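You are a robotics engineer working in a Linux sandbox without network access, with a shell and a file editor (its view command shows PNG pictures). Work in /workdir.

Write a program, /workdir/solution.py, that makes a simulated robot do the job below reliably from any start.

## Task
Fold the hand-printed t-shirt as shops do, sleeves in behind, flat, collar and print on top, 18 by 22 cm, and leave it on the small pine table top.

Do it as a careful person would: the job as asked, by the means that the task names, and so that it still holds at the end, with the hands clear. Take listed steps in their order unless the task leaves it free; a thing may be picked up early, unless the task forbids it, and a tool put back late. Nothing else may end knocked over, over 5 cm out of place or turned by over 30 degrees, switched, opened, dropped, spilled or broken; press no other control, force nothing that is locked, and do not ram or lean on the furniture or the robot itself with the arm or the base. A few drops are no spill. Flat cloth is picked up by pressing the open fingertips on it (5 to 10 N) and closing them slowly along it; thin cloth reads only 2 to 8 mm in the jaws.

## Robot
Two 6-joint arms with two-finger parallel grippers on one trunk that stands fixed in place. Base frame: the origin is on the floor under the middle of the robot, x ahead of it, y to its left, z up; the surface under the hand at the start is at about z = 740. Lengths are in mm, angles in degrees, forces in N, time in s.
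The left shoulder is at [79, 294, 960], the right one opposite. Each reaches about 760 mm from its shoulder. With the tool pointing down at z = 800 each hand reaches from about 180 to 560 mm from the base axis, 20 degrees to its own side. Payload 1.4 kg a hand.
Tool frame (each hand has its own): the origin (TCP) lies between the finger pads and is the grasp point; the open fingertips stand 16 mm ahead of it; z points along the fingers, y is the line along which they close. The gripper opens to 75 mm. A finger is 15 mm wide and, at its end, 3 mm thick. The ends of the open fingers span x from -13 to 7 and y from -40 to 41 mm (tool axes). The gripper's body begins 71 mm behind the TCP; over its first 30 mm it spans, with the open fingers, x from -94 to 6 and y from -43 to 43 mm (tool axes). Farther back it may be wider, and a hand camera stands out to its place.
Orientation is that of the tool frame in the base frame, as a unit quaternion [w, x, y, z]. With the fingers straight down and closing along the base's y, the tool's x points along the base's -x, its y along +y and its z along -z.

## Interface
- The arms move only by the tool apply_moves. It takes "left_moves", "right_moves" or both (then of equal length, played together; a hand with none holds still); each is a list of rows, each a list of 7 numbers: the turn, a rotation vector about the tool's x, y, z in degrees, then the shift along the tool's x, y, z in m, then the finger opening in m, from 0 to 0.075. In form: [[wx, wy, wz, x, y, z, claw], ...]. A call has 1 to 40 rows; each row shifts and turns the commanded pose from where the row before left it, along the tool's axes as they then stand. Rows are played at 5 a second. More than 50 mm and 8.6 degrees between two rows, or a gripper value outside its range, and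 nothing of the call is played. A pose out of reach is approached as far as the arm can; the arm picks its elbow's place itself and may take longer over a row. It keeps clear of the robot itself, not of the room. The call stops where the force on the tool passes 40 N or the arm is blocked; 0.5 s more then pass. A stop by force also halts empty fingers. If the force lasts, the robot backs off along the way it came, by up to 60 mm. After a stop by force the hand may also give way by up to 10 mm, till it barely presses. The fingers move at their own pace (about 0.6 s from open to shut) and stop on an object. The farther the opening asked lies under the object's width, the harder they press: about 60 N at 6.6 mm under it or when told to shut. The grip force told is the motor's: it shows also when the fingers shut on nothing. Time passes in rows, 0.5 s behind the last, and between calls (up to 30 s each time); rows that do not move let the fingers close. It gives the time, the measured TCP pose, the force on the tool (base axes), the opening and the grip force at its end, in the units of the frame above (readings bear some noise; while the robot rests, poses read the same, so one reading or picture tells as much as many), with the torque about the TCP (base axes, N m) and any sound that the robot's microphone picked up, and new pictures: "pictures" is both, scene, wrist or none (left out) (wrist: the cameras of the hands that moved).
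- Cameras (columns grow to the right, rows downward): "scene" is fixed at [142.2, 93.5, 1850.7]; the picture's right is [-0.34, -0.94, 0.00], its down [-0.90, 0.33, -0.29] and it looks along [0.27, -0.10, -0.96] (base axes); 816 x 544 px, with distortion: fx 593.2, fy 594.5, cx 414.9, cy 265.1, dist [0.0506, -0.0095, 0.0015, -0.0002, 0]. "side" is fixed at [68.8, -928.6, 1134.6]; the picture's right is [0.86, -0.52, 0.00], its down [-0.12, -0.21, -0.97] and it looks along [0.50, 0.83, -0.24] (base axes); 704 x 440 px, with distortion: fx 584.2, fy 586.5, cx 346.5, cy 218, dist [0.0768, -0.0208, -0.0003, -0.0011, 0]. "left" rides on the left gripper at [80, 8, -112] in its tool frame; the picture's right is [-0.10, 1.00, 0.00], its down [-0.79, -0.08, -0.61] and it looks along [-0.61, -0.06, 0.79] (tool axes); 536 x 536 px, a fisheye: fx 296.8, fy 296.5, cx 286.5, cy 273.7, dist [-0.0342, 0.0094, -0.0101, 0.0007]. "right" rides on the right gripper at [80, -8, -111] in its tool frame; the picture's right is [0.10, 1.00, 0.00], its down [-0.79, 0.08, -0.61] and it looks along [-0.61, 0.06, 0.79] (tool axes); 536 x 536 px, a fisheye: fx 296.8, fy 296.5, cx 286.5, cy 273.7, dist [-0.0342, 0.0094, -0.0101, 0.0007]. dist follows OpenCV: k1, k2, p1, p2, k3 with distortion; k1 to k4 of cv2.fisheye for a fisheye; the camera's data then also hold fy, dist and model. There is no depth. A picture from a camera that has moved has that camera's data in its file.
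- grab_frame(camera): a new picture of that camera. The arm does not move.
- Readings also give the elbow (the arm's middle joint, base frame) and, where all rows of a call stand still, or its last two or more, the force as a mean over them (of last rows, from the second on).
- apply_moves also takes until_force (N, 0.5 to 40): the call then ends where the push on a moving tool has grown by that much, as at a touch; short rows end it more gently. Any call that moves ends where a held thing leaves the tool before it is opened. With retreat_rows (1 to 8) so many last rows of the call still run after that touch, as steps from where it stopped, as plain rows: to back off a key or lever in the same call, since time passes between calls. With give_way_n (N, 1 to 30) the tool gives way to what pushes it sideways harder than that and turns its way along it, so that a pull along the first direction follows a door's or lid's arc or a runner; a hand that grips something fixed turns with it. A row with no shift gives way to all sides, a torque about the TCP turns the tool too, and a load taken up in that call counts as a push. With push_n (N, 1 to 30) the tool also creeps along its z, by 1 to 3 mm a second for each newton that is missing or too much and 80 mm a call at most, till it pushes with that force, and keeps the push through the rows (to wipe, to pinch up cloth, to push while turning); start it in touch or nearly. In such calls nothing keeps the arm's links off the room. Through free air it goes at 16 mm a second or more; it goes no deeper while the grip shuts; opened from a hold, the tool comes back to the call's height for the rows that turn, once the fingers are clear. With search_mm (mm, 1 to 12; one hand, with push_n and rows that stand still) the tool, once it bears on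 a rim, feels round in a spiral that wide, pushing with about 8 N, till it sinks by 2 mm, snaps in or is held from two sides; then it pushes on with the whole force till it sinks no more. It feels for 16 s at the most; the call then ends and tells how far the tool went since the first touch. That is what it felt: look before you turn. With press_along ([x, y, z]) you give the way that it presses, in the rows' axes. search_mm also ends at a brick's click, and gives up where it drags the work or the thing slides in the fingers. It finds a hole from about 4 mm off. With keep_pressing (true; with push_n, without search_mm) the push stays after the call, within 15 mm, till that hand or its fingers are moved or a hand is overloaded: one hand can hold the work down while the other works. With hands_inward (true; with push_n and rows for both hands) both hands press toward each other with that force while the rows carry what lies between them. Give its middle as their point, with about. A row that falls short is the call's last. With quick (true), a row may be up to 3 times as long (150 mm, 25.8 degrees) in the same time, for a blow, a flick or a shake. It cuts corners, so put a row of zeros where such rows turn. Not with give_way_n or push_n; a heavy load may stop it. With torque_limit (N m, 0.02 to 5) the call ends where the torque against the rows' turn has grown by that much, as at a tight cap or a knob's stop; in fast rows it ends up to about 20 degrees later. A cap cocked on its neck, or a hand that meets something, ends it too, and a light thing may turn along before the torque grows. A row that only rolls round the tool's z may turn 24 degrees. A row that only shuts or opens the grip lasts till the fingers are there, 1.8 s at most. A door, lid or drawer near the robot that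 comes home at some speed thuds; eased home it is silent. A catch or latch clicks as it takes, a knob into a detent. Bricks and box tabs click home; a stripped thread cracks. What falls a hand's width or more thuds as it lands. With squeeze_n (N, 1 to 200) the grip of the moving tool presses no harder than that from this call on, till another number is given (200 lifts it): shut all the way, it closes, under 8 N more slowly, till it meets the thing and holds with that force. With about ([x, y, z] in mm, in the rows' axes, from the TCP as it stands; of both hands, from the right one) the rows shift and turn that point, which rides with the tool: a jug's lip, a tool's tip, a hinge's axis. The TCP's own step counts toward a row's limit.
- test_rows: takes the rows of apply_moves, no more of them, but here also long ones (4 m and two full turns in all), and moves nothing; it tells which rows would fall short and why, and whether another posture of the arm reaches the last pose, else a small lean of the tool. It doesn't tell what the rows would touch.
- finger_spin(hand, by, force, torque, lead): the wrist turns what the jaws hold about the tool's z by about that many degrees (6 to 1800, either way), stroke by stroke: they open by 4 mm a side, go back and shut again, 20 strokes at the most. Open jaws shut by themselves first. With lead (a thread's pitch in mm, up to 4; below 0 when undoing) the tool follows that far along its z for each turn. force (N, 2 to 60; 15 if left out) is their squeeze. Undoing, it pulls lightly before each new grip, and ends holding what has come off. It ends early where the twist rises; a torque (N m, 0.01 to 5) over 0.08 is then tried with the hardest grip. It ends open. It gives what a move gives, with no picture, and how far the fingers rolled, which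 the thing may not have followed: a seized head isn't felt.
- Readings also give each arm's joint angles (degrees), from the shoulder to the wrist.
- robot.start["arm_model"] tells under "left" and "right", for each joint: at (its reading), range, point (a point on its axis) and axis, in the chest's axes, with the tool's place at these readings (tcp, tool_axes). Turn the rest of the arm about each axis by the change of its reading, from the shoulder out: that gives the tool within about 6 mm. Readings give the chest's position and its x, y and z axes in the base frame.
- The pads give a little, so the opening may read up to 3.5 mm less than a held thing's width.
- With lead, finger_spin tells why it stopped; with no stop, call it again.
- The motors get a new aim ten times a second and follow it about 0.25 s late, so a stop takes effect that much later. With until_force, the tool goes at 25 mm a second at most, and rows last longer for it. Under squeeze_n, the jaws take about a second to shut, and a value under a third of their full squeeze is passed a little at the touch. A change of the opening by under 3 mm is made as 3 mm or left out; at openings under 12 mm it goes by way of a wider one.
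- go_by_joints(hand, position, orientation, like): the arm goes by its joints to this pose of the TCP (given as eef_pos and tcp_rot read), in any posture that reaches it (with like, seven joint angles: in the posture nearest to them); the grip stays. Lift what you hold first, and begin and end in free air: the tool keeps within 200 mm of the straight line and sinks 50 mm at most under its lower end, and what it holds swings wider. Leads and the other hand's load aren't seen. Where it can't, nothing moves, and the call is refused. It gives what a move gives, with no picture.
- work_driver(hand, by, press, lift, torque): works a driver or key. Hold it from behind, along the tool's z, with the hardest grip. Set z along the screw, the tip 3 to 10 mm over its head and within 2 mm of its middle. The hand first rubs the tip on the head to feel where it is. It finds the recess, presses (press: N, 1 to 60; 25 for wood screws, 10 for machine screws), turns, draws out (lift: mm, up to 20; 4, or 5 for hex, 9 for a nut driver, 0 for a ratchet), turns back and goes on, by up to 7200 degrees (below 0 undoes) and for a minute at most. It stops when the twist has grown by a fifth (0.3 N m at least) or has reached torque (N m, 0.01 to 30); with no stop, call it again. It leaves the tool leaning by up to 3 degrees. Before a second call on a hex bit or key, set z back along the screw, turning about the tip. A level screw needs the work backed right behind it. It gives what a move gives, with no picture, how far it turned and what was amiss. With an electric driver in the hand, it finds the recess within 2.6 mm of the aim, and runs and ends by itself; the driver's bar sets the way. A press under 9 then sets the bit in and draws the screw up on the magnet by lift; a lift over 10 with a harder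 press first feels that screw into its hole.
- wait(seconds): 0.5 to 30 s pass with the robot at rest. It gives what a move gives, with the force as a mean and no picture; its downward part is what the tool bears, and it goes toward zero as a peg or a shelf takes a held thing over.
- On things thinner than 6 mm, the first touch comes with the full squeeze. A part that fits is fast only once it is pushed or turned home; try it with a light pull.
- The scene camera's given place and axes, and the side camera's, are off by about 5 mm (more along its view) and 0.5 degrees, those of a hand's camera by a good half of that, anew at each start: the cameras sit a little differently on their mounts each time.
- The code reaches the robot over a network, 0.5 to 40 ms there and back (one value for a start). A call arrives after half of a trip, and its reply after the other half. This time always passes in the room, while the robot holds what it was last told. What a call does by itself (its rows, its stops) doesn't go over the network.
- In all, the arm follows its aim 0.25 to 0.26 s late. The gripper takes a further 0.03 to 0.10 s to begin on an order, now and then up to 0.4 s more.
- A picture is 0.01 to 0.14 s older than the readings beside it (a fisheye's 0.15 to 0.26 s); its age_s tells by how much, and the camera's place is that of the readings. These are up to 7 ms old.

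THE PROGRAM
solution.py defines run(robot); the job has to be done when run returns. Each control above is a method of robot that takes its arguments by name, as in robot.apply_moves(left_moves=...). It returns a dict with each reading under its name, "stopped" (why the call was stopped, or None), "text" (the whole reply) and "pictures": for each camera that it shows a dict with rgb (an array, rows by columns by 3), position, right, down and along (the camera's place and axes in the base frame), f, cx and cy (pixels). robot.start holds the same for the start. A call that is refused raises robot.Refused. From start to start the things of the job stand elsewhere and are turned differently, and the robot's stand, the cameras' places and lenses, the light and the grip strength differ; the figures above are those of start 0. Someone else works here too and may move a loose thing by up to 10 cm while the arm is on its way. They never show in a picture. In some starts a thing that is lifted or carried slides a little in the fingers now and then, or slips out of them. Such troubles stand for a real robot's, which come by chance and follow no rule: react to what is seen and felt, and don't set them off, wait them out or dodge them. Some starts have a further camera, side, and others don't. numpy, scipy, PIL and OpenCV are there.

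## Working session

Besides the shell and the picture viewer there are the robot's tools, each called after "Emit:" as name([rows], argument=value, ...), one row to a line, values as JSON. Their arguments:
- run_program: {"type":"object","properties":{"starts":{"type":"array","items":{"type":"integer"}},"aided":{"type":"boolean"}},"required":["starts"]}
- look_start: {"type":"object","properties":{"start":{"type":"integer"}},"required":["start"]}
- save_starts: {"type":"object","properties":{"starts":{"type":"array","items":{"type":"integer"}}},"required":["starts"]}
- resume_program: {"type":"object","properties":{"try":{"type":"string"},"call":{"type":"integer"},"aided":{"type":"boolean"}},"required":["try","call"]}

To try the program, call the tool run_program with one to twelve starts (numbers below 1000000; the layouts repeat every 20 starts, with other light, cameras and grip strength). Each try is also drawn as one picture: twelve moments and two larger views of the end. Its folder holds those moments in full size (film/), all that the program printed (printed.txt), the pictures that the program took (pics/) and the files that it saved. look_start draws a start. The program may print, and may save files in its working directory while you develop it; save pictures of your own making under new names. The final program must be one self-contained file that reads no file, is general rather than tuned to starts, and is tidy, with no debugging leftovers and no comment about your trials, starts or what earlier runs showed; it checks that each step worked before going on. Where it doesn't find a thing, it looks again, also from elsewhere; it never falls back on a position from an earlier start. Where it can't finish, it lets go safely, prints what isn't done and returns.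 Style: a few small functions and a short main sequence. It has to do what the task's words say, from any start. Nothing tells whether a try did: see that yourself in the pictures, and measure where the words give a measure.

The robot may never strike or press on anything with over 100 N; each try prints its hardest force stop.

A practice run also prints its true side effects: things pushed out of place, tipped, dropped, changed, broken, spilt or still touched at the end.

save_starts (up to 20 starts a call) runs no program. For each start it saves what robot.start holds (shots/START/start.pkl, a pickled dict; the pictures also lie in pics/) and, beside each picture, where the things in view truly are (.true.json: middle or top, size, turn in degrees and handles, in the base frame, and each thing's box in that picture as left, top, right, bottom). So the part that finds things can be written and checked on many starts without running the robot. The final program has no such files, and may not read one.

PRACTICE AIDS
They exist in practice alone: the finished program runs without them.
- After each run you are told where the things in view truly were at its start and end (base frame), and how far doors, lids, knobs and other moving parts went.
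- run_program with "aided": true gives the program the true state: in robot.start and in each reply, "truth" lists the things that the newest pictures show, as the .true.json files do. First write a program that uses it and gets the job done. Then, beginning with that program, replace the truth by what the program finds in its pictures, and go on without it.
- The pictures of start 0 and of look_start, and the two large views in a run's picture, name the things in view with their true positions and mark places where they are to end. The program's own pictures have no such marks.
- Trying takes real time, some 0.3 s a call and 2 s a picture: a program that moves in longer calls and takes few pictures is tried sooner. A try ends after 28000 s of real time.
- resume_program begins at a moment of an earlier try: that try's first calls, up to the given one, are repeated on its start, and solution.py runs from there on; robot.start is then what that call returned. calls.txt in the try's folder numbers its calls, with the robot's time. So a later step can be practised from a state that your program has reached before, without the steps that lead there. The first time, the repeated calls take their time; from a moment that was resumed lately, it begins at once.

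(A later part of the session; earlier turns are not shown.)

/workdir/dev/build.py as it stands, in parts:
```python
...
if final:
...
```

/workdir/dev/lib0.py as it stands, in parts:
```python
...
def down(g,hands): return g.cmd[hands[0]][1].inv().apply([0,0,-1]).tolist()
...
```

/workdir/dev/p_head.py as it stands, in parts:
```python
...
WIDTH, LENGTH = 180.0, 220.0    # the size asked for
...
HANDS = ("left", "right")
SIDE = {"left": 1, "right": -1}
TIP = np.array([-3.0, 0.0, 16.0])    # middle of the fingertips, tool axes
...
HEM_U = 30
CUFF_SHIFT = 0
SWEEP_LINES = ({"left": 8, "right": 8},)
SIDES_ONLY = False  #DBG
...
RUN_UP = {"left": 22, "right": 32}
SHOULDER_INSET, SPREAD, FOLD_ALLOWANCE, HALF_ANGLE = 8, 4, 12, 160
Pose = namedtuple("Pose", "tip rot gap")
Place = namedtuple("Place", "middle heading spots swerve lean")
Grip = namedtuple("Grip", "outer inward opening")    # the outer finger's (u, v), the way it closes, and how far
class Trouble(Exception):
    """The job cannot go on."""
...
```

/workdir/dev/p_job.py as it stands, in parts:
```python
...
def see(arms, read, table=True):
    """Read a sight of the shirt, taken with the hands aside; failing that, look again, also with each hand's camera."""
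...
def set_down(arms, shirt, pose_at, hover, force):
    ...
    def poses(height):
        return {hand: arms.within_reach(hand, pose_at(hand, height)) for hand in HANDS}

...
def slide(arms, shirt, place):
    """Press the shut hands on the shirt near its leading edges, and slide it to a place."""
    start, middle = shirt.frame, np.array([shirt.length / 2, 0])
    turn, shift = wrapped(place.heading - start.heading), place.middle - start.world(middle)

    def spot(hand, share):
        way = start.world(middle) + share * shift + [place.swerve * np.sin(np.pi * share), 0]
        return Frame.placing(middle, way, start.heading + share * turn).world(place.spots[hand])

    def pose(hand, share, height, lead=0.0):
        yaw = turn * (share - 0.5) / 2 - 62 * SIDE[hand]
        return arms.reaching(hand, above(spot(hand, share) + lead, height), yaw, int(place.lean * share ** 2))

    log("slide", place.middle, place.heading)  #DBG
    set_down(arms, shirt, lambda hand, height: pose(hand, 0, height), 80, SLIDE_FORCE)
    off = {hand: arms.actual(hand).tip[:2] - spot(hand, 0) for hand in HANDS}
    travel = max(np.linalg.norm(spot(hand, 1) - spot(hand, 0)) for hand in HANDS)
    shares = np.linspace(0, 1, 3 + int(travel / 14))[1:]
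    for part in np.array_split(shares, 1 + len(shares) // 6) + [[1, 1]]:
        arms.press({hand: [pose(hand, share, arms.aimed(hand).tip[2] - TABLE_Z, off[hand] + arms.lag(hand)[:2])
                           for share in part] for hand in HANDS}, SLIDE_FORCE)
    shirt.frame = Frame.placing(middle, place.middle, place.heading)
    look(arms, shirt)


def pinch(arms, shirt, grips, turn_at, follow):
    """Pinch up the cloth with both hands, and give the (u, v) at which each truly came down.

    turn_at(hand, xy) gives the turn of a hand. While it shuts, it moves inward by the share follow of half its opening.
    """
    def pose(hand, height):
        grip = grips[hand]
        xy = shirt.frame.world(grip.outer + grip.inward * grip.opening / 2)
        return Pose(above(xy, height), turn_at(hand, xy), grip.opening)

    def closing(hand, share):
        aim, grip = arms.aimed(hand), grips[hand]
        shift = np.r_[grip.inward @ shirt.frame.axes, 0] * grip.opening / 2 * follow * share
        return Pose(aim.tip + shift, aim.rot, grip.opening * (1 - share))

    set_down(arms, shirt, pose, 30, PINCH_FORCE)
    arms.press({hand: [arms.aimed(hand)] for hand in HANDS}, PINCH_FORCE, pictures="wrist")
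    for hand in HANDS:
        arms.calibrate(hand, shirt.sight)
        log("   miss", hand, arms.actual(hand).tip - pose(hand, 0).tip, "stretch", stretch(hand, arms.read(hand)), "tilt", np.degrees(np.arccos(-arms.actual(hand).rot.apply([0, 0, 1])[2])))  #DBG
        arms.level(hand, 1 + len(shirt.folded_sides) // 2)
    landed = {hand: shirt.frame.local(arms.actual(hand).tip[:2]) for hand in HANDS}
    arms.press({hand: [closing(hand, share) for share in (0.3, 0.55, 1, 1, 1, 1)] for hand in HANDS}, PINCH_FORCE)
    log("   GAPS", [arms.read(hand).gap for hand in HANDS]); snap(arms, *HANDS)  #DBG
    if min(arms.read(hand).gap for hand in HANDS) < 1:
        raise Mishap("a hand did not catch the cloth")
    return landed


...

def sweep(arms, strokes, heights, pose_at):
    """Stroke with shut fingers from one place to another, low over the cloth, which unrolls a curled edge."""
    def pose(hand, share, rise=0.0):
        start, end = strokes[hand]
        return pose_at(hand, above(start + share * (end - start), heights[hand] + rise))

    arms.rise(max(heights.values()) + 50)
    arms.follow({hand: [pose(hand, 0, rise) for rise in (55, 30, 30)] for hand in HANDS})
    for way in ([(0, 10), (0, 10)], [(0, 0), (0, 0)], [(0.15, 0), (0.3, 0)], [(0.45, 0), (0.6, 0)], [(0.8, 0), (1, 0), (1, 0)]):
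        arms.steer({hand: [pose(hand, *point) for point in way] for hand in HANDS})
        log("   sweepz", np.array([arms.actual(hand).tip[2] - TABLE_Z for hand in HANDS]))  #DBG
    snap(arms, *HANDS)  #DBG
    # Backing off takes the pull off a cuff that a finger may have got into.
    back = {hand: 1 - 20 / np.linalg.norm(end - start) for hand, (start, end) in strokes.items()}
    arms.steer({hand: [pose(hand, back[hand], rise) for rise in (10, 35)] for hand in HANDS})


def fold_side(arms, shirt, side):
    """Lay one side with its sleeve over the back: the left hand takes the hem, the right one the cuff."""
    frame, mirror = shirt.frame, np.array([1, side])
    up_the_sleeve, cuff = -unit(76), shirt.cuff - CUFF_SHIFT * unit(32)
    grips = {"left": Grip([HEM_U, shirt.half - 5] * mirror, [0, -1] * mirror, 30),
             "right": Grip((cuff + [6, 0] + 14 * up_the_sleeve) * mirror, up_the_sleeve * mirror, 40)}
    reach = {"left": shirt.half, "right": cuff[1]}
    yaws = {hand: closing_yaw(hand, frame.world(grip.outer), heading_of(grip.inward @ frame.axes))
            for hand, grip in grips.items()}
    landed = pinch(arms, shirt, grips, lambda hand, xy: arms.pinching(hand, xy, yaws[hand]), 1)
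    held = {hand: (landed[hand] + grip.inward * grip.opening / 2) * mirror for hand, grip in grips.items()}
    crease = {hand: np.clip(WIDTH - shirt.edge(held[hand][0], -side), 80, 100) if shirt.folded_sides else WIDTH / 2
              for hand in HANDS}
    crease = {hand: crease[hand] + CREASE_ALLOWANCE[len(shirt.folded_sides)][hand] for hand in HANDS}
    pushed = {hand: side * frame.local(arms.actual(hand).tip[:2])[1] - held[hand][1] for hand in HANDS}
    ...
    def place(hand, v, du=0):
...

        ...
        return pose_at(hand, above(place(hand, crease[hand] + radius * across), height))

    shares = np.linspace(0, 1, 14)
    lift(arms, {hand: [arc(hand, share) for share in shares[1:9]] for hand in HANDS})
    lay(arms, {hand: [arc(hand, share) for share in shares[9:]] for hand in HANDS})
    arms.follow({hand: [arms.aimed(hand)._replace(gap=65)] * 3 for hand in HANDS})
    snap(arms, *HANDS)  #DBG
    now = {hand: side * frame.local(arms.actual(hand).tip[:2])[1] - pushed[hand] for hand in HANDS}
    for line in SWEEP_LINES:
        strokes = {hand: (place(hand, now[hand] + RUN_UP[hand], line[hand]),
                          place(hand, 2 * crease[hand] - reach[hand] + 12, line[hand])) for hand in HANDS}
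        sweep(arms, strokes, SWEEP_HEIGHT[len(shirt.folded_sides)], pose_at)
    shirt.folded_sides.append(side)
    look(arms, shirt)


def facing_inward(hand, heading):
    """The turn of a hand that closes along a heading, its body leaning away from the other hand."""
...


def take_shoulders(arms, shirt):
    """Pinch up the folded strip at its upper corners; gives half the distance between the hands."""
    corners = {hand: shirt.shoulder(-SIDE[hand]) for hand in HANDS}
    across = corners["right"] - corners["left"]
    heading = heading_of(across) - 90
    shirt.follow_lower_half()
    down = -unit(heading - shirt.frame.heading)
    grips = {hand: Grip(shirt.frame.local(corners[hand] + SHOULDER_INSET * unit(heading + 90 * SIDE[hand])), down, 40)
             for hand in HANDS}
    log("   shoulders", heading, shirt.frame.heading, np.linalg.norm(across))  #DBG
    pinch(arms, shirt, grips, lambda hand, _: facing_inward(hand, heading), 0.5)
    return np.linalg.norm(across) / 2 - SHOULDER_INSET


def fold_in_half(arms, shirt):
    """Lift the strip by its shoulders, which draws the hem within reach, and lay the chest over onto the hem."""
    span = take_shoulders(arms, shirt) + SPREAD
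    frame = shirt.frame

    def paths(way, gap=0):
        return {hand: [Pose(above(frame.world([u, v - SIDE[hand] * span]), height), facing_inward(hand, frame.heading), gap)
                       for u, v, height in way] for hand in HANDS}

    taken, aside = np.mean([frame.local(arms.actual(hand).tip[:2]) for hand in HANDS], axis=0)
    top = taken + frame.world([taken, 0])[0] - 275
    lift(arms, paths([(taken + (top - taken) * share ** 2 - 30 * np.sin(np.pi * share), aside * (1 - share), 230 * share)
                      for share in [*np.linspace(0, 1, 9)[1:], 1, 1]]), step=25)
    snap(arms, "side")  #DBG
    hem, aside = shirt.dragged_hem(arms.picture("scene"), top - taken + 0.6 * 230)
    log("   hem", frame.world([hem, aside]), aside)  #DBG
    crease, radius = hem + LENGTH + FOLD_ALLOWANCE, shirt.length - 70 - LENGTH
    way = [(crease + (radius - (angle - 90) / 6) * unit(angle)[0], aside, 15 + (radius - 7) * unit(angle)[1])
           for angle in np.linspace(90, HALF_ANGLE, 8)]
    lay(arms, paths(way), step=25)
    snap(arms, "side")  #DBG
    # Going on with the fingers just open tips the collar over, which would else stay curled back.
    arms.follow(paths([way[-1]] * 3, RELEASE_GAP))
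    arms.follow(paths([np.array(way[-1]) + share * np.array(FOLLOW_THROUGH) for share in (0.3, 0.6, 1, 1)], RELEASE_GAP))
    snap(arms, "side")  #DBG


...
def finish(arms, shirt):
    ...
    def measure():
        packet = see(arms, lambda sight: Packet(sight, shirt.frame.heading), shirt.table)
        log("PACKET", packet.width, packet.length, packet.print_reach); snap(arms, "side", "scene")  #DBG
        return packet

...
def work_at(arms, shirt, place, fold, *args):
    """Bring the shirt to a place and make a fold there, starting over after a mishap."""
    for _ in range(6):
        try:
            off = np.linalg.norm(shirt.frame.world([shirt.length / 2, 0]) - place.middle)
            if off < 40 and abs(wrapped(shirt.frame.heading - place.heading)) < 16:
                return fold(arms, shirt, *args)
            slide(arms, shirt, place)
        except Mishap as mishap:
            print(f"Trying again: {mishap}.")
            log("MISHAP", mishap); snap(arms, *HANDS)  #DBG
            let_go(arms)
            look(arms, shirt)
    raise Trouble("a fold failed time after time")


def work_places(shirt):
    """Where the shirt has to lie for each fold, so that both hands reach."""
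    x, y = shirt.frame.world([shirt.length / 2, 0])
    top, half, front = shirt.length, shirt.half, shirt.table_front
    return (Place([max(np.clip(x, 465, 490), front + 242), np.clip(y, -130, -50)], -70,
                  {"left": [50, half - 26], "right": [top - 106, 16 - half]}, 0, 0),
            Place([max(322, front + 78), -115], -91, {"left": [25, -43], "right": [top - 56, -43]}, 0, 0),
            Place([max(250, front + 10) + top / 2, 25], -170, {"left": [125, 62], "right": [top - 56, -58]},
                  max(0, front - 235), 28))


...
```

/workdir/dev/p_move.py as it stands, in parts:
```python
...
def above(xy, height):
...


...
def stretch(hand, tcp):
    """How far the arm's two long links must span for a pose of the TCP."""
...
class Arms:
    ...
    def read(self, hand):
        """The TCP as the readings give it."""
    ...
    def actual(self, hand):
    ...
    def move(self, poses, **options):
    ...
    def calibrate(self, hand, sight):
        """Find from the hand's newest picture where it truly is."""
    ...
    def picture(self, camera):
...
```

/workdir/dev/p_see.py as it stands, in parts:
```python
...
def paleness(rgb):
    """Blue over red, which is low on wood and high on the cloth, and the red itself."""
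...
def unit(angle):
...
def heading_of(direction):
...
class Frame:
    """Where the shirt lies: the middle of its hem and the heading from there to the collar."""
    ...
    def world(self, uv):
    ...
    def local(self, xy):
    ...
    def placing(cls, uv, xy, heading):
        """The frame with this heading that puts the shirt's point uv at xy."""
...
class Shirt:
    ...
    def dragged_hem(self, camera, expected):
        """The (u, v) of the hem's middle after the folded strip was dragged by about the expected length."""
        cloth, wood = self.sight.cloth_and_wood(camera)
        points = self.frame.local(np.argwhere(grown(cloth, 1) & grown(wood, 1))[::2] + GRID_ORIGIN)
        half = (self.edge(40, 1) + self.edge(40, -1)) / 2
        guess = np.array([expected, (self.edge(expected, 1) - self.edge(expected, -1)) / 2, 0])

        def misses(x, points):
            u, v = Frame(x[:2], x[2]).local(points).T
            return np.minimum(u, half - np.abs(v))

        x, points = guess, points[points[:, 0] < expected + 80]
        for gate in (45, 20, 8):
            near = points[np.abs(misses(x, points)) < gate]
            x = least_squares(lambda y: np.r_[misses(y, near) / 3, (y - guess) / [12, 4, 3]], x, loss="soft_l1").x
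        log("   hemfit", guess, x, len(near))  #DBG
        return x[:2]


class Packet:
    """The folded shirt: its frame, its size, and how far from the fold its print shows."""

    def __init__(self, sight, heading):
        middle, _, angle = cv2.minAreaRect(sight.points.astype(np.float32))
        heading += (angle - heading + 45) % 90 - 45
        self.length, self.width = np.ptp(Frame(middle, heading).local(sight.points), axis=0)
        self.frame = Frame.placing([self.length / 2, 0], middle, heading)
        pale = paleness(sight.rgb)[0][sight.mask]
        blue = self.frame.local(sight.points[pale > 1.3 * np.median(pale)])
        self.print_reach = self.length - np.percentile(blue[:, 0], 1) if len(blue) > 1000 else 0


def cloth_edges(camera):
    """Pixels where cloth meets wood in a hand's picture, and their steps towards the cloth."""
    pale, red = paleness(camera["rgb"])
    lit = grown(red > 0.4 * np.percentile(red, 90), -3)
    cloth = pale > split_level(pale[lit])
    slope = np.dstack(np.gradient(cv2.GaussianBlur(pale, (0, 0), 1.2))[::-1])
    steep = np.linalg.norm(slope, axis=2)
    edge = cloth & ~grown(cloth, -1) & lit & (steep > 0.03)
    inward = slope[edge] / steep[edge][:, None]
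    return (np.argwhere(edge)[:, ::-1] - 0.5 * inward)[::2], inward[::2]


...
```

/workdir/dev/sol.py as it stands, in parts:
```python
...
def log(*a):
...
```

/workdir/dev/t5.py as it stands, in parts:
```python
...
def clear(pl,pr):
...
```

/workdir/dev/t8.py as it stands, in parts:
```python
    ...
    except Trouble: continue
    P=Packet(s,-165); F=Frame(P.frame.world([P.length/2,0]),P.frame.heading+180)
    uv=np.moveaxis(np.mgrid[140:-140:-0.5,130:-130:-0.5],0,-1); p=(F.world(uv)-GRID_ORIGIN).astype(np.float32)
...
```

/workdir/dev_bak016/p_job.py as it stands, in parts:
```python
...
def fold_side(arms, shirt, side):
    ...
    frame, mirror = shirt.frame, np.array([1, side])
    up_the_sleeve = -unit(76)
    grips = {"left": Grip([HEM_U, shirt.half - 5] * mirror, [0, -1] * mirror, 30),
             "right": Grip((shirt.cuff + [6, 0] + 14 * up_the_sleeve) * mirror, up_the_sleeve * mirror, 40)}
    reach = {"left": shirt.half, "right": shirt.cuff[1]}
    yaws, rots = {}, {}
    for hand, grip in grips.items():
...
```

View /workdir/dev/a.png

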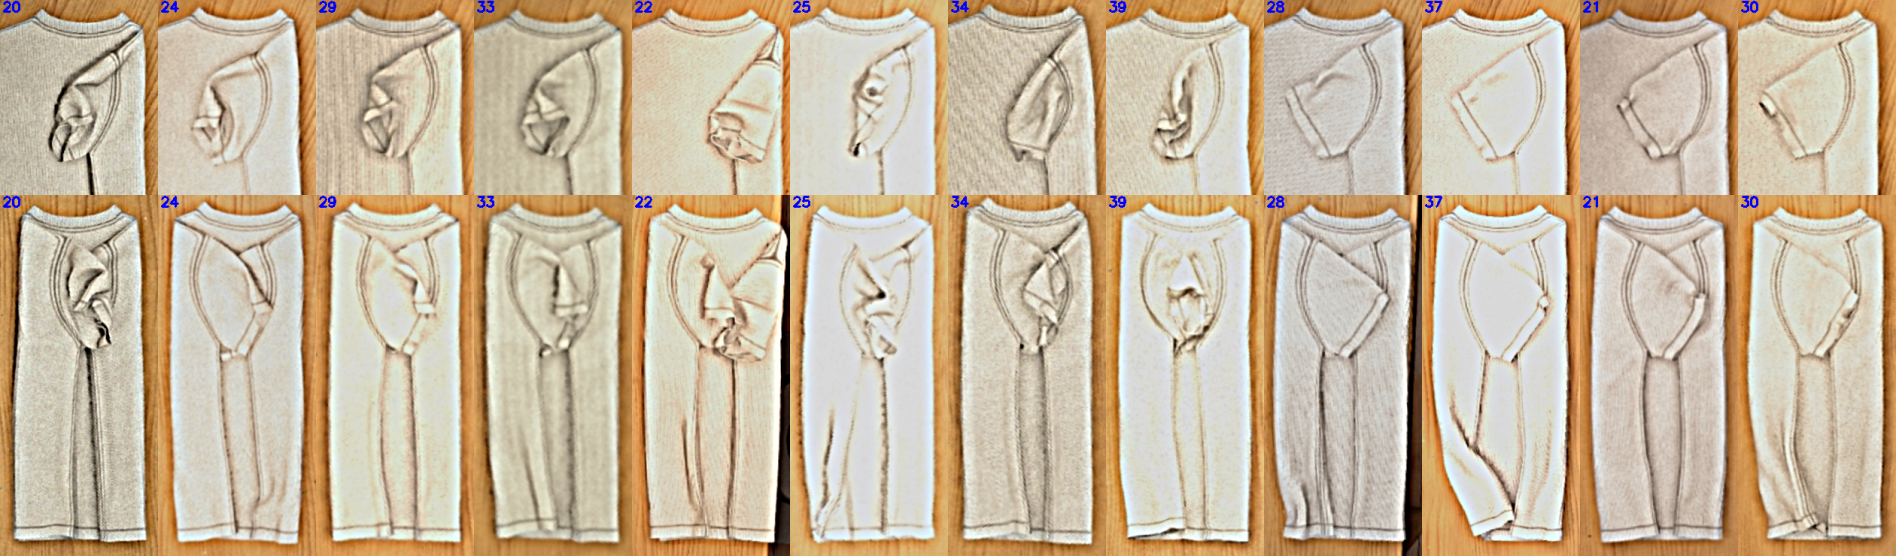

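```bash
cd /workdir && python3 - <<'EOF'
def sub(f, a, b):
    s=open(f).read(); assert s.count(a)==1,(f,a,s.count(a))
    open(f,'w').write(s.replace(a,b))
M='dev/p_move.py'; J='dev/p_job.py'; H='dev/p_head.py'; S='dev/p_see.py'
sub(J,'''    up_the_sleeve, cuff = -unit(76), shirt.cuff - CUFF_SHIFT * unit(32)
''','''    up_the_sleeve = -unit(76)
''')
sub(J,'Grip((cuff + [6, 0] + 14','Grip((shirt.cuff + [6, 0] + 14')
sub(J,'"right": cuff[1]}','"right": shirt.cuff[1]}')
sub(J,'''    for line in SWEEP_LINES:
        strokes = {hand: (place(hand, now[hand] + RUN_UP[hand], line[hand]),
                          place(hand, 2 * crease[hand] - reach[hand] + 12, line[hand])) for hand in HANDS}
''','''    for lines in SWEEP_LINES:
        strokes = {hand: (place(hand, now[hand] + RUN_UP[hand], du), place(hand, 2 * crease[hand] - reach[hand] + 12, du))
                   for hand, du in lines.items()}
''')
sub(H,'CUFF_SHIFT = 0\nSWEEP_LINES = ({"left": 8, "right": 8},)','SWEEP_LINES = ({"left": 8, "right": -28}, {"right": 8})\nRETURN, FAR = 0.07, True')
s=open(J).read()
a=s.index('def sweep('); b=s.index('def fold_side(')
t=s[a:b].replace('for hand in HANDS}','for hand in strokes}').replace('for hand in HANDS])','for hand in strokes])')
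open(J,'w').write(s[:a]+t+s[b:])

sub(H,'"middle heading spots swerve lean"','"middle heading spots swerve lean back"')
sub(J,'+ [[1, 1]]:','+ [1 - place.back * np.array([0, 0.5, 1, 1])]:')
sub(J,'''[top - 106, 16 - half]}, 0, 0)''','''[top - 106, 16 - half]}, 0, 0, 0)''')
sub(J,'''"right": [top - 56, -43]}, 0, 0)''','''"right": [top - 56, -43]}, 0, 0, 0)''')
sub(J,'''max(0, front - 235), 28))''','''max(0, front - 235), 28, RETURN))''')
sub(J,'place.heading)) < 16','place.heading)) < 20')
sub(J,'if off < 40 and','if off < 45 and')

sub(J,'''def take_shoulders(''','''def errors_over_waist(arms, shirt):
    """What the readings are off by where the hands are going to lay the shoulders down."""
    arms.move({hand: Pose(above(shirt.frame.world([230, -75 * SIDE[hand]]), 100), facing_inward(hand, shirt.frame.heading), 40)
               for hand in HANDS}, pictures="wrist")
    for hand in HANDS:
        arms.calibrate(hand, shirt.sight)
    return {hand: arms.error[hand].copy() for hand in HANDS}


def take_shoulders(''')
sub(J,'''    span = take_shoulders(arms, shirt) + SPREAD
    frame = shirt.frame

    def paths(way, gap=0):
''','''    far_errors = errors_over_waist(arms, shirt)
    span = take_shoulders(arms, shirt) + SPREAD
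    log("   far", *[far_errors[hand][:2] - arms.error[hand][:2] for hand in HANDS])  #DBG

    def paths(way, gap=0):
        frame = shirt.frame
''')
sub(J,'''    taken, aside = np.mean([frame.local(arms.actual(hand).tip[:2]) for hand in HANDS], axis=0)
    top = taken + frame.world([taken, 0])[0] - 275
''','''    taken, aside = np.mean([shirt.frame.local(arms.actual(hand).tip[:2]) for hand in HANDS], axis=0)
    top = taken + shirt.frame.world([taken, 0])[0] - 275
''')
sub(J,'''    hem, aside = shirt.dragged_hem(arms.picture("scene"), top - taken + 0.6 * 230)
    log("   hem", frame.world([hem, aside]), aside)  #DBG
    crease, radius = hem + LENGTH + FOLD_ALLOWANCE, shirt.length - 70 - LENGTH
    way = [(crease + (radius - (angle - 90) / 6) * unit(angle)[0], aside, 15 + (radius - 7) * unit(angle)[1])
''','''    hem = shirt.dragged_hem(arms.picture("scene"), top - taken + 0.6 * 230)
    shirt.frame = Frame(hem, heading_of(shirt.frame.world([top, 0]) - hem))
    log("   hem", hem, shirt.frame.heading)  #DBG
    for hand in HANDS:
        if not FAR: continue  #DBG
        arms.error[hand][:2] = far_errors[hand][:2]
    crease, radius = LENGTH + FOLD_ALLOWANCE, shirt.length - 70 - LENGTH
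    way = [(crease + (radius - (angle - 90) / 6) * unit(angle)[0], 0, 15 + (radius - 7) * unit(angle)[1])
''')
sub(S,'''        """The (u, v) of the hem's middle after''','''        """Where the hem's middle lies after''')
sub(S,'''        return x[:2]
''','''        return self.frame.world(x[:2])
''')
s=open(S).read()
a=s.index('class Packet'); b=s.index('def cloth_edges')
open(S,'w').write(s[:a]+'''class Packet:
    """The folded shirt: its frame (u runs towards the fold), its size, and how far from the fold its print shows."""

    def __init__(self, sight):
        pale = paleness(sight.rgb)[0][sight.mask]
        blue = sight.points[pale > 1.3 * np.median(pale)]
        if len(blue) < 1000:
            raise Trouble("the print is not on top")
        middle, _, angle = cv2.minAreaRect(sight.points.astype(np.float32))
        heading = angle + 90 * round((heading_of(blue.mean(axis=0) - middle) - angle) / 90)
        self.length, self.width = np.ptp(Frame(middle, heading).local(sight.points), axis=0)
        self.frame = Frame.placing([self.length / 2, 0], middle, heading)
        self.print_reach = self.length - np.percentile(self.frame.local(blue)[:, 0], 1)


'''+s[b:])
sub(J,'see(arms, lambda sight: Packet(sight, shirt.frame.heading), shirt.table)','see(arms, Packet, shirt.table)')
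V={}
for k in (0,2,13,18): V[k]={'RETURN':0.07,'FAR':1}
for k in (8,17,15,10): V[k]={'RETURN':0.07,'FAR':0}
for k in (9,14,19,1): V[k]={'RETURN':0,'FAR':1}
open('dev/variants.txt','w').write(repr(V))
EOF
python3 dev/build.py; sed -i 's/Packet(s,-165)/Packet(s)/' dev/t8.py; python3 dev/t8.py 018; python3 dev/t8.py 016 | fold -w 200; python3 - <<'EOF'
import sys; sys.path.insert(0,'/workdir/dev')
from t5 import *
for o,h in (((680,110),-160),((690,70),-170),((700,120),-157),((680,60),-165)):
    F=Frame(o,h); P={k:Pose(above(F.world([230,-75*SIDE[k]]),100),facing_inward(k,h),0) for k in HANDS}
    print(o,h,[round(stretch(k,Pose(P[k].tip-P[k].rot.apply(TIP),P[k].rot,0))) for k in HANDS],clear(P['left'],P['right'])[:3])
EOF
```

```text
018_start20 190 x 221 p126; 018_start22 194 x 218 p121; 018_start26 186 x 226 p140; 018_start28 193 x 217 p133; 018_start32 190 x 223 p141; 018_start33 191 x 221 p131; 018_start34 180 x 222 p138; 018_start35 184 x 217 p127; 018_start37 179 x 220 p134; 018_start38 179 x 221 p120; 018_start39 192 x 222 p135; 018_start42 189 x 222 p133; 016_start0 188 x 226 p134; 016_start1 206 x 216 p128; 016_start2 193 x 222 p132; 016_start4 183 x 228 p139; 016_start6 184 x 220 p129; 016_start8 301 x 186 p128; 016_start9 176 x 213 p129; 016_start11
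 234 x 217 p129; 016_start12 178 x 222 p142; 016_start14 192 x 223 p131; 016_start16 180 x 221 p125; (680, 110) -160 [396, 494] (np.float64(163.54925158082173), np.float64(8.256906937968491e-13), np.float64(1.0864050390458165e-13))
(690, 70) -170 [412, 473] (np.float64(163.29004526984423), np.float64(2.2719674660518612e-13), np.float64(1.6655223115047795e-13))
(700, 120) -157 [413, 522] (np.float64(164.6054383199029), np.float64(1.1487235482409903e-12), np.float64(3.5562601387649764))
(680, 60) -165 [410, 467] (np.float64(163.29797415588334), np.float64(2.0132061446540636e-12), np.float64(2.053451324452966e-13))
```

```bash
cd /workdir; cat dev/p_head.py; cat dev/p_job.py; cat dev/variants.txt; cat dev/build.py
```

```text
"""Shop-fold a t-shirt that lies back up on the table.

Lengths are in mm and angles in degrees. Places on the shirt are (u, v): u runs
from the middle of the hem to the collar, v across it to the left.
"""
from collections import namedtuple
from contextlib import suppress
from functools import partial

import cv2
import numpy as np
from scipy import ndimage
from scipy.optimize import least_squares
from scipy.spatial.transform import Rotation

WIDTH, LENGTH = 180.0, 220.0    # the size asked for
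TABLE_Z = 740.0
HANDS = ("left", "right")
SIDE = {"left": 1, "right": -1}
TIP = np.array([-3.0, 0.0, 16.0])    # middle of the fingertips, tool axes
CAMERA_END = np.array([105.0, 0.0, -112.0])    # outer end of a hand's camera, tool axes
STAND_FRONT, STAND_TOP = 145, 890    # with room to spare
WORK_MIDDLE = np.array([450.0, -70.0])
OVERHANG_X = 220    # cloth is looked for from here on, even if the table begins farther off
SHOULDER = {"left": np.array([60.0, 300.0]), "right": np.array([60.0, -300.0])}
PARK = np.array([200.0, 520.0, 1000.0])
LOOKOUT = np.array([300.0, 120.0, 1040.0])
EASY_STRETCH, MAX_STRETCH = 492, 503
MAX_TILT, MAX_PINCH_TILT = 36, 20
STIFFNESS = 0.7    # of an arm, N per mm
FIRST_LEEWAY = np.array([10, 10, 10, 4, 4, 4.0])    # how far a hand may be from its readings: shift, turn
LATER_LEEWAY = np.array([6, 6, 6, 1, 1, 1.0])
GRID_ORIGIN, GRID_SHAPE = np.array([50.0, -750.0]), (900, 1300)    # top view, 1 mm a pixel

SLIDE_FORCE, PINCH_FORCE = 2, 7.5
HEM_U = 30
SWEEP_LINES = ({"left": 8, "right": -28}, {"right": 8})
RETURN, FAR = 0.07, True
SIDES_ONLY = False  #DBG
CREASE_ALLOWANCE = ({"left": 3, "right": 6}, {"left": -12, "right": -6})
SWEEP_HEIGHT = ({"left": 12, "right": 15}, {"left": 12, "right": 19})
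TOP_SWEEPS = (33, 29, 25)
TOP_LEAN = {"left": -80, "right": 30}
PAT_FORCE = 8
PRINT_REACH = 117
RELEASE_GAP, FOLLOW_THROUGH = 24, (-50, 0, -10)
LET_GO_ANGLE = {"left": 140, "right": 160}
SLACK = {"left": 14, "right": 24}
RUN_UP = {"left": 22, "right": 32}
SHOULDER_INSET, SPREAD, FOLD_ALLOWANCE, HALF_ANGLE = 8, 4, 12, 160

Pose = namedtuple("Pose", "tip rot gap")
Place = namedtuple("Place", "middle heading spots swerve lean back")
Grip = namedtuple("Grip", "outer inward opening")    # the outer finger's (u, v), the way it closes, and how far


class Trouble(Exception):
    """The job cannot go on."""


class Mishap(Trouble):
    """A step went wrong, but may be tried again."""


class Slip(Mishap):
    """The cloth has left a hand."""



# ---------------------------------------------------------------- handling the cloth

def see(arms, read, table=True):
    """Read a sight of the shirt, taken with the hands aside; failing that, look again, also with each hand's camera."""
    for camera in ("scene", "scene", *HANDS):
        arms.park()
        if camera in HANDS:
            arms.move({camera: Pose(LOOKOUT * [1, SIDE[camera], 1], tool(0, 15), 75)}, pictures="none")
        try:
            return read(Sight(arms.picture(camera), TABLE_Z + 3, table))
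        except Trouble as trouble:
            print(f"In the {camera} camera's picture, {trouble}.")
    raise Trouble("the shirt was not found as it should lie")


def look(arms, shirt):
    """See where the shirt lies now."""
    see(arms, shirt.locate, shirt.table)


def set_down(arms, shirt, pose_at, hover, force):
    """Bring both hands down on the cloth, checking their aim on the way. pose_at(hand, height) gives the way."""
    def poses(height):
        return {hand: arms.within_reach(hand, pose_at(hand, height)) for hand in HANDS}

    arms.move(poses(100))
    arms.move(poses(hover), step=25, pictures="wrist")
    if shirt.sight.outdated_by(arms.picture("scene")):
        raise Mishap("the shirt has been moved")
    for hand in HANDS:
        arms.calibrate(hand, shirt.sight)
    arms.steer({hand: [pose] for hand, pose in poses(0).items()})
    arms.touch(force)


def slide(arms, shirt, place):
    """Press the shut hands on the shirt near its leading edges, and slide it to a place."""
    start, middle = shirt.frame, np.array([shirt.length / 2, 0])
    turn, shift = wrapped(place.heading - start.heading), place.middle - start.world(middle)

    def spot(hand, share):
        way = start.world(middle) + share * shift + [place.swerve * np.sin(np.pi * share), 0]
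        return Frame.placing(middle, way, start.heading + share * turn).world(place.spots[hand])

    def pose(hand, share, height, lead=0.0):
        yaw = turn * (share - 0.5) / 2 - 62 * SIDE[hand]
        return arms.reaching(hand, above(spot(hand, share) + lead, height), yaw, int(place.lean * share ** 2))

    log("slide", place.middle, place.heading)  #DBG
    set_down(arms, shirt, lambda hand, height: pose(hand, 0, height), 80, SLIDE_FORCE)
    off = {hand: arms.actual(hand).tip[:2] - spot(hand, 0) for hand in HANDS}
    travel = max(np.linalg.norm(spot(hand, 1) - spot(hand, 0)) for hand in HANDS)
    shares = np.linspace(0, 1, 3 + int(travel / 14))[1:]
    for part in np.array_split(shares, 1 + len(shares) // 6) + [1 - place.back * np.array([0, 0.5, 1, 1])]:
        arms.press({hand: [pose(hand, share, arms.aimed(hand).tip[2] - TABLE_Z, off[hand] + arms.lag(hand)[:2])
                           for share in part] for hand in HANDS}, SLIDE_FORCE)
    shirt.frame = Frame.placing(middle, place.middle, place.heading)
    look(arms, shirt)


def pinch(arms, shirt, grips, turn_at, follow):
    """Pinch up the cloth with both hands, and give the (u, v) at which each truly came down.

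    turn_at(hand, xy) gives the turn of a hand. While it shuts, it moves inward by the share follow of half its opening.
    """
    def pose(hand, height):
        grip = grips[hand]
        xy = shirt.frame.world(grip.outer + grip.inward * grip.opening / 2)
        return Pose(above(xy, height), turn_at(hand, xy), grip.opening)

    def closing(hand, share):
        aim, grip = arms.aimed(hand), grips[hand]
        shift = np.r_[grip.inward @ shirt.frame.axes, 0] * grip.opening / 2 * follow * share
        return Pose(aim.tip + shift, aim.rot, grip.opening * (1 - share))

    set_down(arms, shirt, pose, 30, PINCH_FORCE)
    arms.press({hand: [arms.aimed(hand)] for hand in HANDS}, PINCH_FORCE, pictures="wrist")
    for hand in HANDS:
        arms.calibrate(hand, shirt.sight)
        log("   miss", hand, arms.actual(hand).tip - pose(hand, 0).tip, "stretch", stretch(hand, arms.read(hand)), "tilt", np.degrees(np.arccos(-arms.actual(hand).rot.apply([0, 0, 1])[2])))  #DBG
        arms.level(hand, 1 + len(shirt.folded_sides) // 2)
    landed = {hand: shirt.frame.local(arms.actual(hand).tip[:2]) for hand in HANDS}
    arms.press({hand: [closing(hand, share) for share in (0.3, 0.55, 1, 1, 1, 1)] for hand in HANDS}, PINCH_FORCE)
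    log("   GAPS", [arms.read(hand).gap for hand in HANDS]); snap(arms, *HANDS)  #DBG
    if min(arms.read(hand).gap for hand in HANDS) < 1:
        raise Mishap("a hand did not catch the cloth")
    return landed


def lift(arms, paths, **options):
    """Carry the pinched cloth up along paths; should it slip from a hand, the other one puts it back."""
    try:
        arms.follow(paths, **options)
    except Slip:
        arms.move({hand: poses[0] for hand, poses in paths.items()}, step=25)
        raise


def lay(arms, paths, **options):
    """Carry the pinched cloth down to the ends of paths, even if it slips from a hand on the way."""
    with suppress(Slip):
        arms.follow(paths, **options)
    with suppress(Slip):
        arms.follow({hand: [poses[-1]] * 2 for hand, poses in paths.items()}, **options)


def sweep(arms, strokes, heights, pose_at):
    """Stroke with shut fingers from one place to another, low over the cloth, which unrolls a curled edge."""
    def pose(hand, share, rise=0.0):
        start, end = strokes[hand]
        return pose_at(hand, above(start + share * (end - start), heights[hand] + rise))

    arms.rise(max(heights.values()) + 50)
    arms.follow({hand: [pose(hand, 0, rise) for rise in (55, 30, 30)] for hand in strokes})
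    for way in ([(0, 10), (0, 10)], [(0, 0), (0, 0)], [(0.15, 0), (0.3, 0)], [(0.45, 0), (0.6, 0)], [(0.8, 0), (1, 0), (1, 0)]):
        arms.steer({hand: [pose(hand, *point) for point in way] for hand in strokes})
        log("   sweepz", np.array([arms.actual(hand).tip[2] - TABLE_Z for hand in strokes]))  #DBG
    snap(arms, *HANDS)  #DBG
    # Backing off takes the pull off a cuff that a finger may have got into.
    back = {hand: 1 - 20 / np.linalg.norm(end - start) for hand, (start, end) in strokes.items()}
    arms.steer({hand: [pose(hand, back[hand], rise) for rise in (10, 35)] for hand in strokes})


def fold_side(arms, shirt, side):
    """Lay one side with its sleeve over the back: the left hand takes the hem, the right one the cuff."""
    frame, mirror = shirt.frame, np.array([1, side])
    up_the_sleeve = -unit(76)
    grips = {"left": Grip([HEM_U, shirt.half - 5] * mirror, [0, -1] * mirror, 30),
             "right": Grip((shirt.cuff + [6, 0] + 14 * up_the_sleeve) * mirror, up_the_sleeve * mirror, 40)}
    reach = {"left": shirt.half, "right": shirt.cuff[1]}
    yaws = {hand: closing_yaw(hand, frame.world(grip.outer), heading_of(grip.inward @ frame.axes))
            for hand, grip in grips.items()}
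    landed = pinch(arms, shirt, grips, lambda hand, xy: arms.pinching(hand, xy, yaws[hand]), 1)
    held = {hand: (landed[hand] + grip.inward * grip.opening / 2) * mirror for hand, grip in grips.items()}
    crease = {hand: np.clip(WIDTH - shirt.edge(held[hand][0], -side), 80, 100) if shirt.folded_sides else WIDTH / 2
              for hand in HANDS}
    crease = {hand: crease[hand] + CREASE_ALLOWANCE[len(shirt.folded_sides)][hand] for hand in HANDS}
    pushed = {hand: side * frame.local(arms.actual(hand).tip[:2])[1] - held[hand][1] for hand in HANDS}
    log("   crease", np.array(list(crease.values())), "pushed", np.array(list(pushed.values())))  #DBG

    def place(hand, v, du=0):
        return frame.world([held[hand][0] + du, side * (v + pushed[hand])])

    def pose_at(hand, tip):
        return arms.reaching(hand, tip, yaws[hand])

    def arc(hand, share):
        angle = share * LET_GO_ANGLE[hand]
        radius = held[hand][1] - crease[hand] - SLACK[hand] * max(0, (angle - 90) / 60)
        across, up = unit(angle)
        height = radius * up + (16 * up ** 0.5 if angle < 90 else 8 + 8 * up ** 3)
        return pose_at(hand, above(place(hand, crease[hand] + radius * across), height))

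    shares = np.linspace(0, 1, 14)
    lift(arms, {hand: [arc(hand, share) for share in shares[1:9]] for hand in HANDS})
    lay(arms, {hand: [arc(hand, share) for share in shares[9:]] for hand in HANDS})
    arms.follow({hand: [arms.aimed(hand)._replace(gap=65)] * 3 for hand in HANDS})
    snap(arms, *HANDS)  #DBG
    now = {hand: side * frame.local(arms.actual(hand).tip[:2])[1] - pushed[hand] for hand in HANDS}
    for lines in SWEEP_LINES:
        strokes = {hand: (place(hand, now[hand] + RUN_UP[hand], du), place(hand, 2 * crease[hand] - reach[hand] + 12, du))
                   for hand, du in lines.items()}
        sweep(arms, strokes, SWEEP_HEIGHT[len(shirt.folded_sides)], pose_at)
    shirt.folded_sides.append(side)
    look(arms, shirt)


def facing_inward(hand, heading):
    """The turn of a hand that closes along a heading, its body leaning away from the other hand."""
    return tool(heading + 90 * SIDE[hand], 20, heading + 90 * SIDE[hand])


def errors_over_waist(arms, shirt):
    """What the readings are off by where the hands are going to lay the shoulders down."""
    arms.move({hand: Pose(above(shirt.frame.world([230, -75 * SIDE[hand]]), 100), facing_inward(hand, shirt.frame.heading), 40)
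               for hand in HANDS}, pictures="wrist")
    for hand in HANDS:
        arms.calibrate(hand, shirt.sight)
    return {hand: arms.error[hand].copy() for hand in HANDS}


def take_shoulders(arms, shirt):
    """Pinch up the folded strip at its upper corners; gives half the distance between the hands."""
    corners = {hand: shirt.shoulder(-SIDE[hand]) for hand in HANDS}
    across = corners["right"] - corners["left"]
    heading = heading_of(across) - 90
    shirt.follow_lower_half()
    down = -unit(heading - shirt.frame.heading)
    grips = {hand: Grip(shirt.frame.local(corners[hand] + SHOULDER_INSET * unit(heading + 90 * SIDE[hand])), down, 40)
             for hand in HANDS}
    log("   shoulders", heading, shirt.frame.heading, np.linalg.norm(across))  #DBG
    pinch(arms, shirt, grips, lambda hand, _: facing_inward(hand, heading), 0.5)
    return np.linalg.norm(across) / 2 - SHOULDER_INSET


def fold_in_half(arms, shirt):
    """Lift the strip by its shoulders, which draws the hem within reach, and lay the chest over onto the hem."""
    far_errors = errors_over_waist(arms, shirt)
    span = take_shoulders(arms, shirt) + SPREAD
    log("   far", *[far_errors[hand][:2] - arms.error[hand][:2] for hand in HANDS])  #DBG

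    def paths(way, gap=0):
        frame = shirt.frame
        return {hand: [Pose(above(frame.world([u, v - SIDE[hand] * span]), height), facing_inward(hand, frame.heading), gap)
                       for u, v, height in way] for hand in HANDS}

    taken, aside = np.mean([shirt.frame.local(arms.actual(hand).tip[:2]) for hand in HANDS], axis=0)
    top = taken + shirt.frame.world([taken, 0])[0] - 275
    lift(arms, paths([(taken + (top - taken) * share ** 2 - 30 * np.sin(np.pi * share), aside * (1 - share), 230 * share)
                      for share in [*np.linspace(0, 1, 9)[1:], 1, 1]]), step=25)
    snap(arms, "side")  #DBG
    hem = shirt.dragged_hem(arms.picture("scene"), top - taken + 0.6 * 230)
    shirt.frame = Frame(hem, heading_of(shirt.frame.world([top, 0]) - hem))
    log("   hem", hem, shirt.frame.heading)  #DBG
    for hand in HANDS:
        if not FAR: continue  #DBG
        arms.error[hand][:2] = far_errors[hand][:2]
    crease, radius = LENGTH + FOLD_ALLOWANCE, shirt.length - 70 - LENGTH
    way = [(crease + (radius - (angle - 90) / 6) * unit(angle)[0], 0, 15 + (radius - 7) * unit(angle)[1])
           for angle in np.linspace(90, HALF_ANGLE, 8)]
    lay(arms, paths(way), step=25)
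    snap(arms, "side")  #DBG
    # Going on with the fingers just open tips the collar over, which would else stay curled back.
    arms.follow(paths([way[-1]] * 3, RELEASE_GAP))
    arms.follow(paths([np.array(way[-1]) + share * np.array(FOLLOW_THROUGH) for share in (0.3, 0.6, 1, 1)], RELEASE_GAP))
    snap(arms, "side")  #DBG


def over_packet(arms, packet, hand, tip):
    """The pose of a shut hand over the folded shirt, leaning so that the arms keep apart."""
    return arms.within_reach(hand, Pose(tip, tool(-62 * SIDE[hand], 32, packet.frame.heading + 180 + TOP_LEAN[hand]), 0))


def stroke_collar(arms, packet, height):
    """Stroke the folded shirt from its fold to beyond its collar."""
    strokes = {hand: packet.frame.world([[u, -58 * SIDE[hand]] for u in (packet.length - 50, -15)]) for hand in HANDS}
    sweep(arms, strokes, dict.fromkeys(HANDS, height), partial(over_packet, arms, packet))
    snap(arms, "side")  #DBG


def pat(arms, packet):
    """Press the air out of the folded shirt, at its middle and at its fold."""
    for u in (90, packet.length - 18):
        def poses(*heights):
            return {hand: [over_packet(arms, packet, hand, above(packet.frame.world([u, -68 * SIDE[hand]]), height))
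                           for height in heights] for hand in HANDS}

        arms.rise(80)
        arms.follow(poses(80, 50, 50))
        arms.steer(poses(10))
        arms.press({hand: [arms.aimed(hand)] * 8 for hand in HANDS}, PAT_FORCE)


def finish(arms, shirt):
    """Stroke the folded shirt till its collar lies clear of the print, pat it flat and check its size."""
    def measure():
        packet = see(arms, Packet, shirt.table)
        log("PACKET", packet.width, packet.length, packet.print_reach); snap(arms, "side", "scene")  #DBG
        return packet

    packet = measure()
    for height in TOP_SWEEPS:
        with suppress(Mishap):
            stroke_collar(arms, packet, height)
        packet = measure()
        if packet.print_reach > PRINT_REACH:
            break
    else:
        raise Trouble("the collar and the print do not lie flat on top")
    with suppress(Mishap):
        pat(arms, packet)
    packet = measure()
    print(f"The folded shirt measures {packet.width:.0f} by {packet.length:.0f} mm.")
    if abs(packet.width - WIDTH) > 20 or abs(packet.length - LENGTH) > 20:
        raise Trouble("the folded shirt is not of the size asked for")


def let_go(arms):
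    """Open the hands and lift them off the cloth."""
    arms.rise(6, gap=50)
    arms.rise(115)


def work_at(arms, shirt, place, fold, *args):
    """Bring the shirt to a place and make a fold there, starting over after a mishap."""
    for _ in range(6):
        try:
            off = np.linalg.norm(shirt.frame.world([shirt.length / 2, 0]) - place.middle)
            if off < 45 and abs(wrapped(shirt.frame.heading - place.heading)) < 20:
                return fold(arms, shirt, *args)
            slide(arms, shirt, place)
        except Mishap as mishap:
            print(f"Trying again: {mishap}.")
            log("MISHAP", mishap); snap(arms, *HANDS)  #DBG
            let_go(arms)
            look(arms, shirt)
    raise Trouble("a fold failed time after time")


def work_places(shirt):
    """Where the shirt has to lie for each fold, so that both hands reach."""
    x, y = shirt.frame.world([shirt.length / 2, 0])
    top, half, front = shirt.length, shirt.half, shirt.table_front
    return (Place([max(np.clip(x, 465, 490), front + 242), np.clip(y, -130, -50)], -70,
                  {"left": [50, half - 26], "right": [top - 106, 16 - half]}, 0, 0, 0),
            Place([max(322, front + 78), -115], -91, {"left": [25, -43], "right": [top - 56, -43]}, 0, 0, 0),
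            Place([max(250, front + 10) + top / 2, 25], -170, {"left": [125, 62], "right": [top - 56, -58]},
                  max(0, front - 235), 28, RETURN))


def run(robot):
    arms = Arms(robot)
    try:
        shirt = see(arms, Shirt)
        vary(shirt)  #DBG
        first, second, last = work_places(shirt)
        work_at(arms, shirt, first, fold_side, -1)
        work_at(arms, shirt, second, fold_side, 1)
        if SIDES_ONLY: return  #DBG
        work_at(arms, shirt, last, fold_in_half)
        finish(arms, shirt)
    except (Trouble, robot.Refused) as trouble:
        print(f"Not done: {trouble}.")
        log("TROUBLE", trouble); snap(arms, "side", "scene")  #DBG
        with suppress(Trouble, robot.Refused):
            let_go(arms)
            arms.park()
    except Exception:  #DBG
        import traceback; log("CRASH", traceback.format_exc())  #DBG
{0: {'RETURN': 0.07, 'FAR': 1}, 2: {'RETURN': 0.07, 'FAR': 1}, 13: {'RETURN': 0.07, 'FAR': 1}, 18: {'RETURN': 0.07, 'FAR': 1}, 8: {'RETURN': 0.07, 'FAR': 0}, 17: {'RETURN': 0.07, 'FAR': 0}, 15: {'RETURN': 0.07, 'FAR': 0}, 10: {'RETURN': 0.07, 'FAR': 0}, 9: {'RETURN': 0, 'FAR': 1}, 14: {'RETURN': 0, 'FAR': 1}, 19: {'RETURN': 0, 'FAR': 1}, 1: {'RETURN': 0, 'FAR': 1}}import sys; sys.path.insert(0,'/workdir/dev')
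import geo, numpy as np
D='/workdir/dev/'
final='final' in sys.argv
job=[a for a in sys.argv[1:] if a!='final'] or ['p_job']
s=''.join(open(D+n+'.py').read() for n in ['p_head','p_see','p_move']+job)
if final:
    s=''.join(l for l in s.splitlines(True) if '#DBG' not in l)
else:
    L=[]
    for i in range(20):
        h,d,e=geo.frame(geo.truth(i)[1]); L.append([round(float(h[0])),round(float(h[1])),round(float(np.degrees(np.arctan2(d[1],d[0]))),1)])
    s+=open(D+'p_dbg.py').read().replace('@LAYOUTS@',str(L)).replace('@VARIANTS@',open(D+'variants.txt').read())
open('/workdir/solution.py','w').write(s); open(D+'sol.py','w').write(s); compile(s,'s','exec')
```

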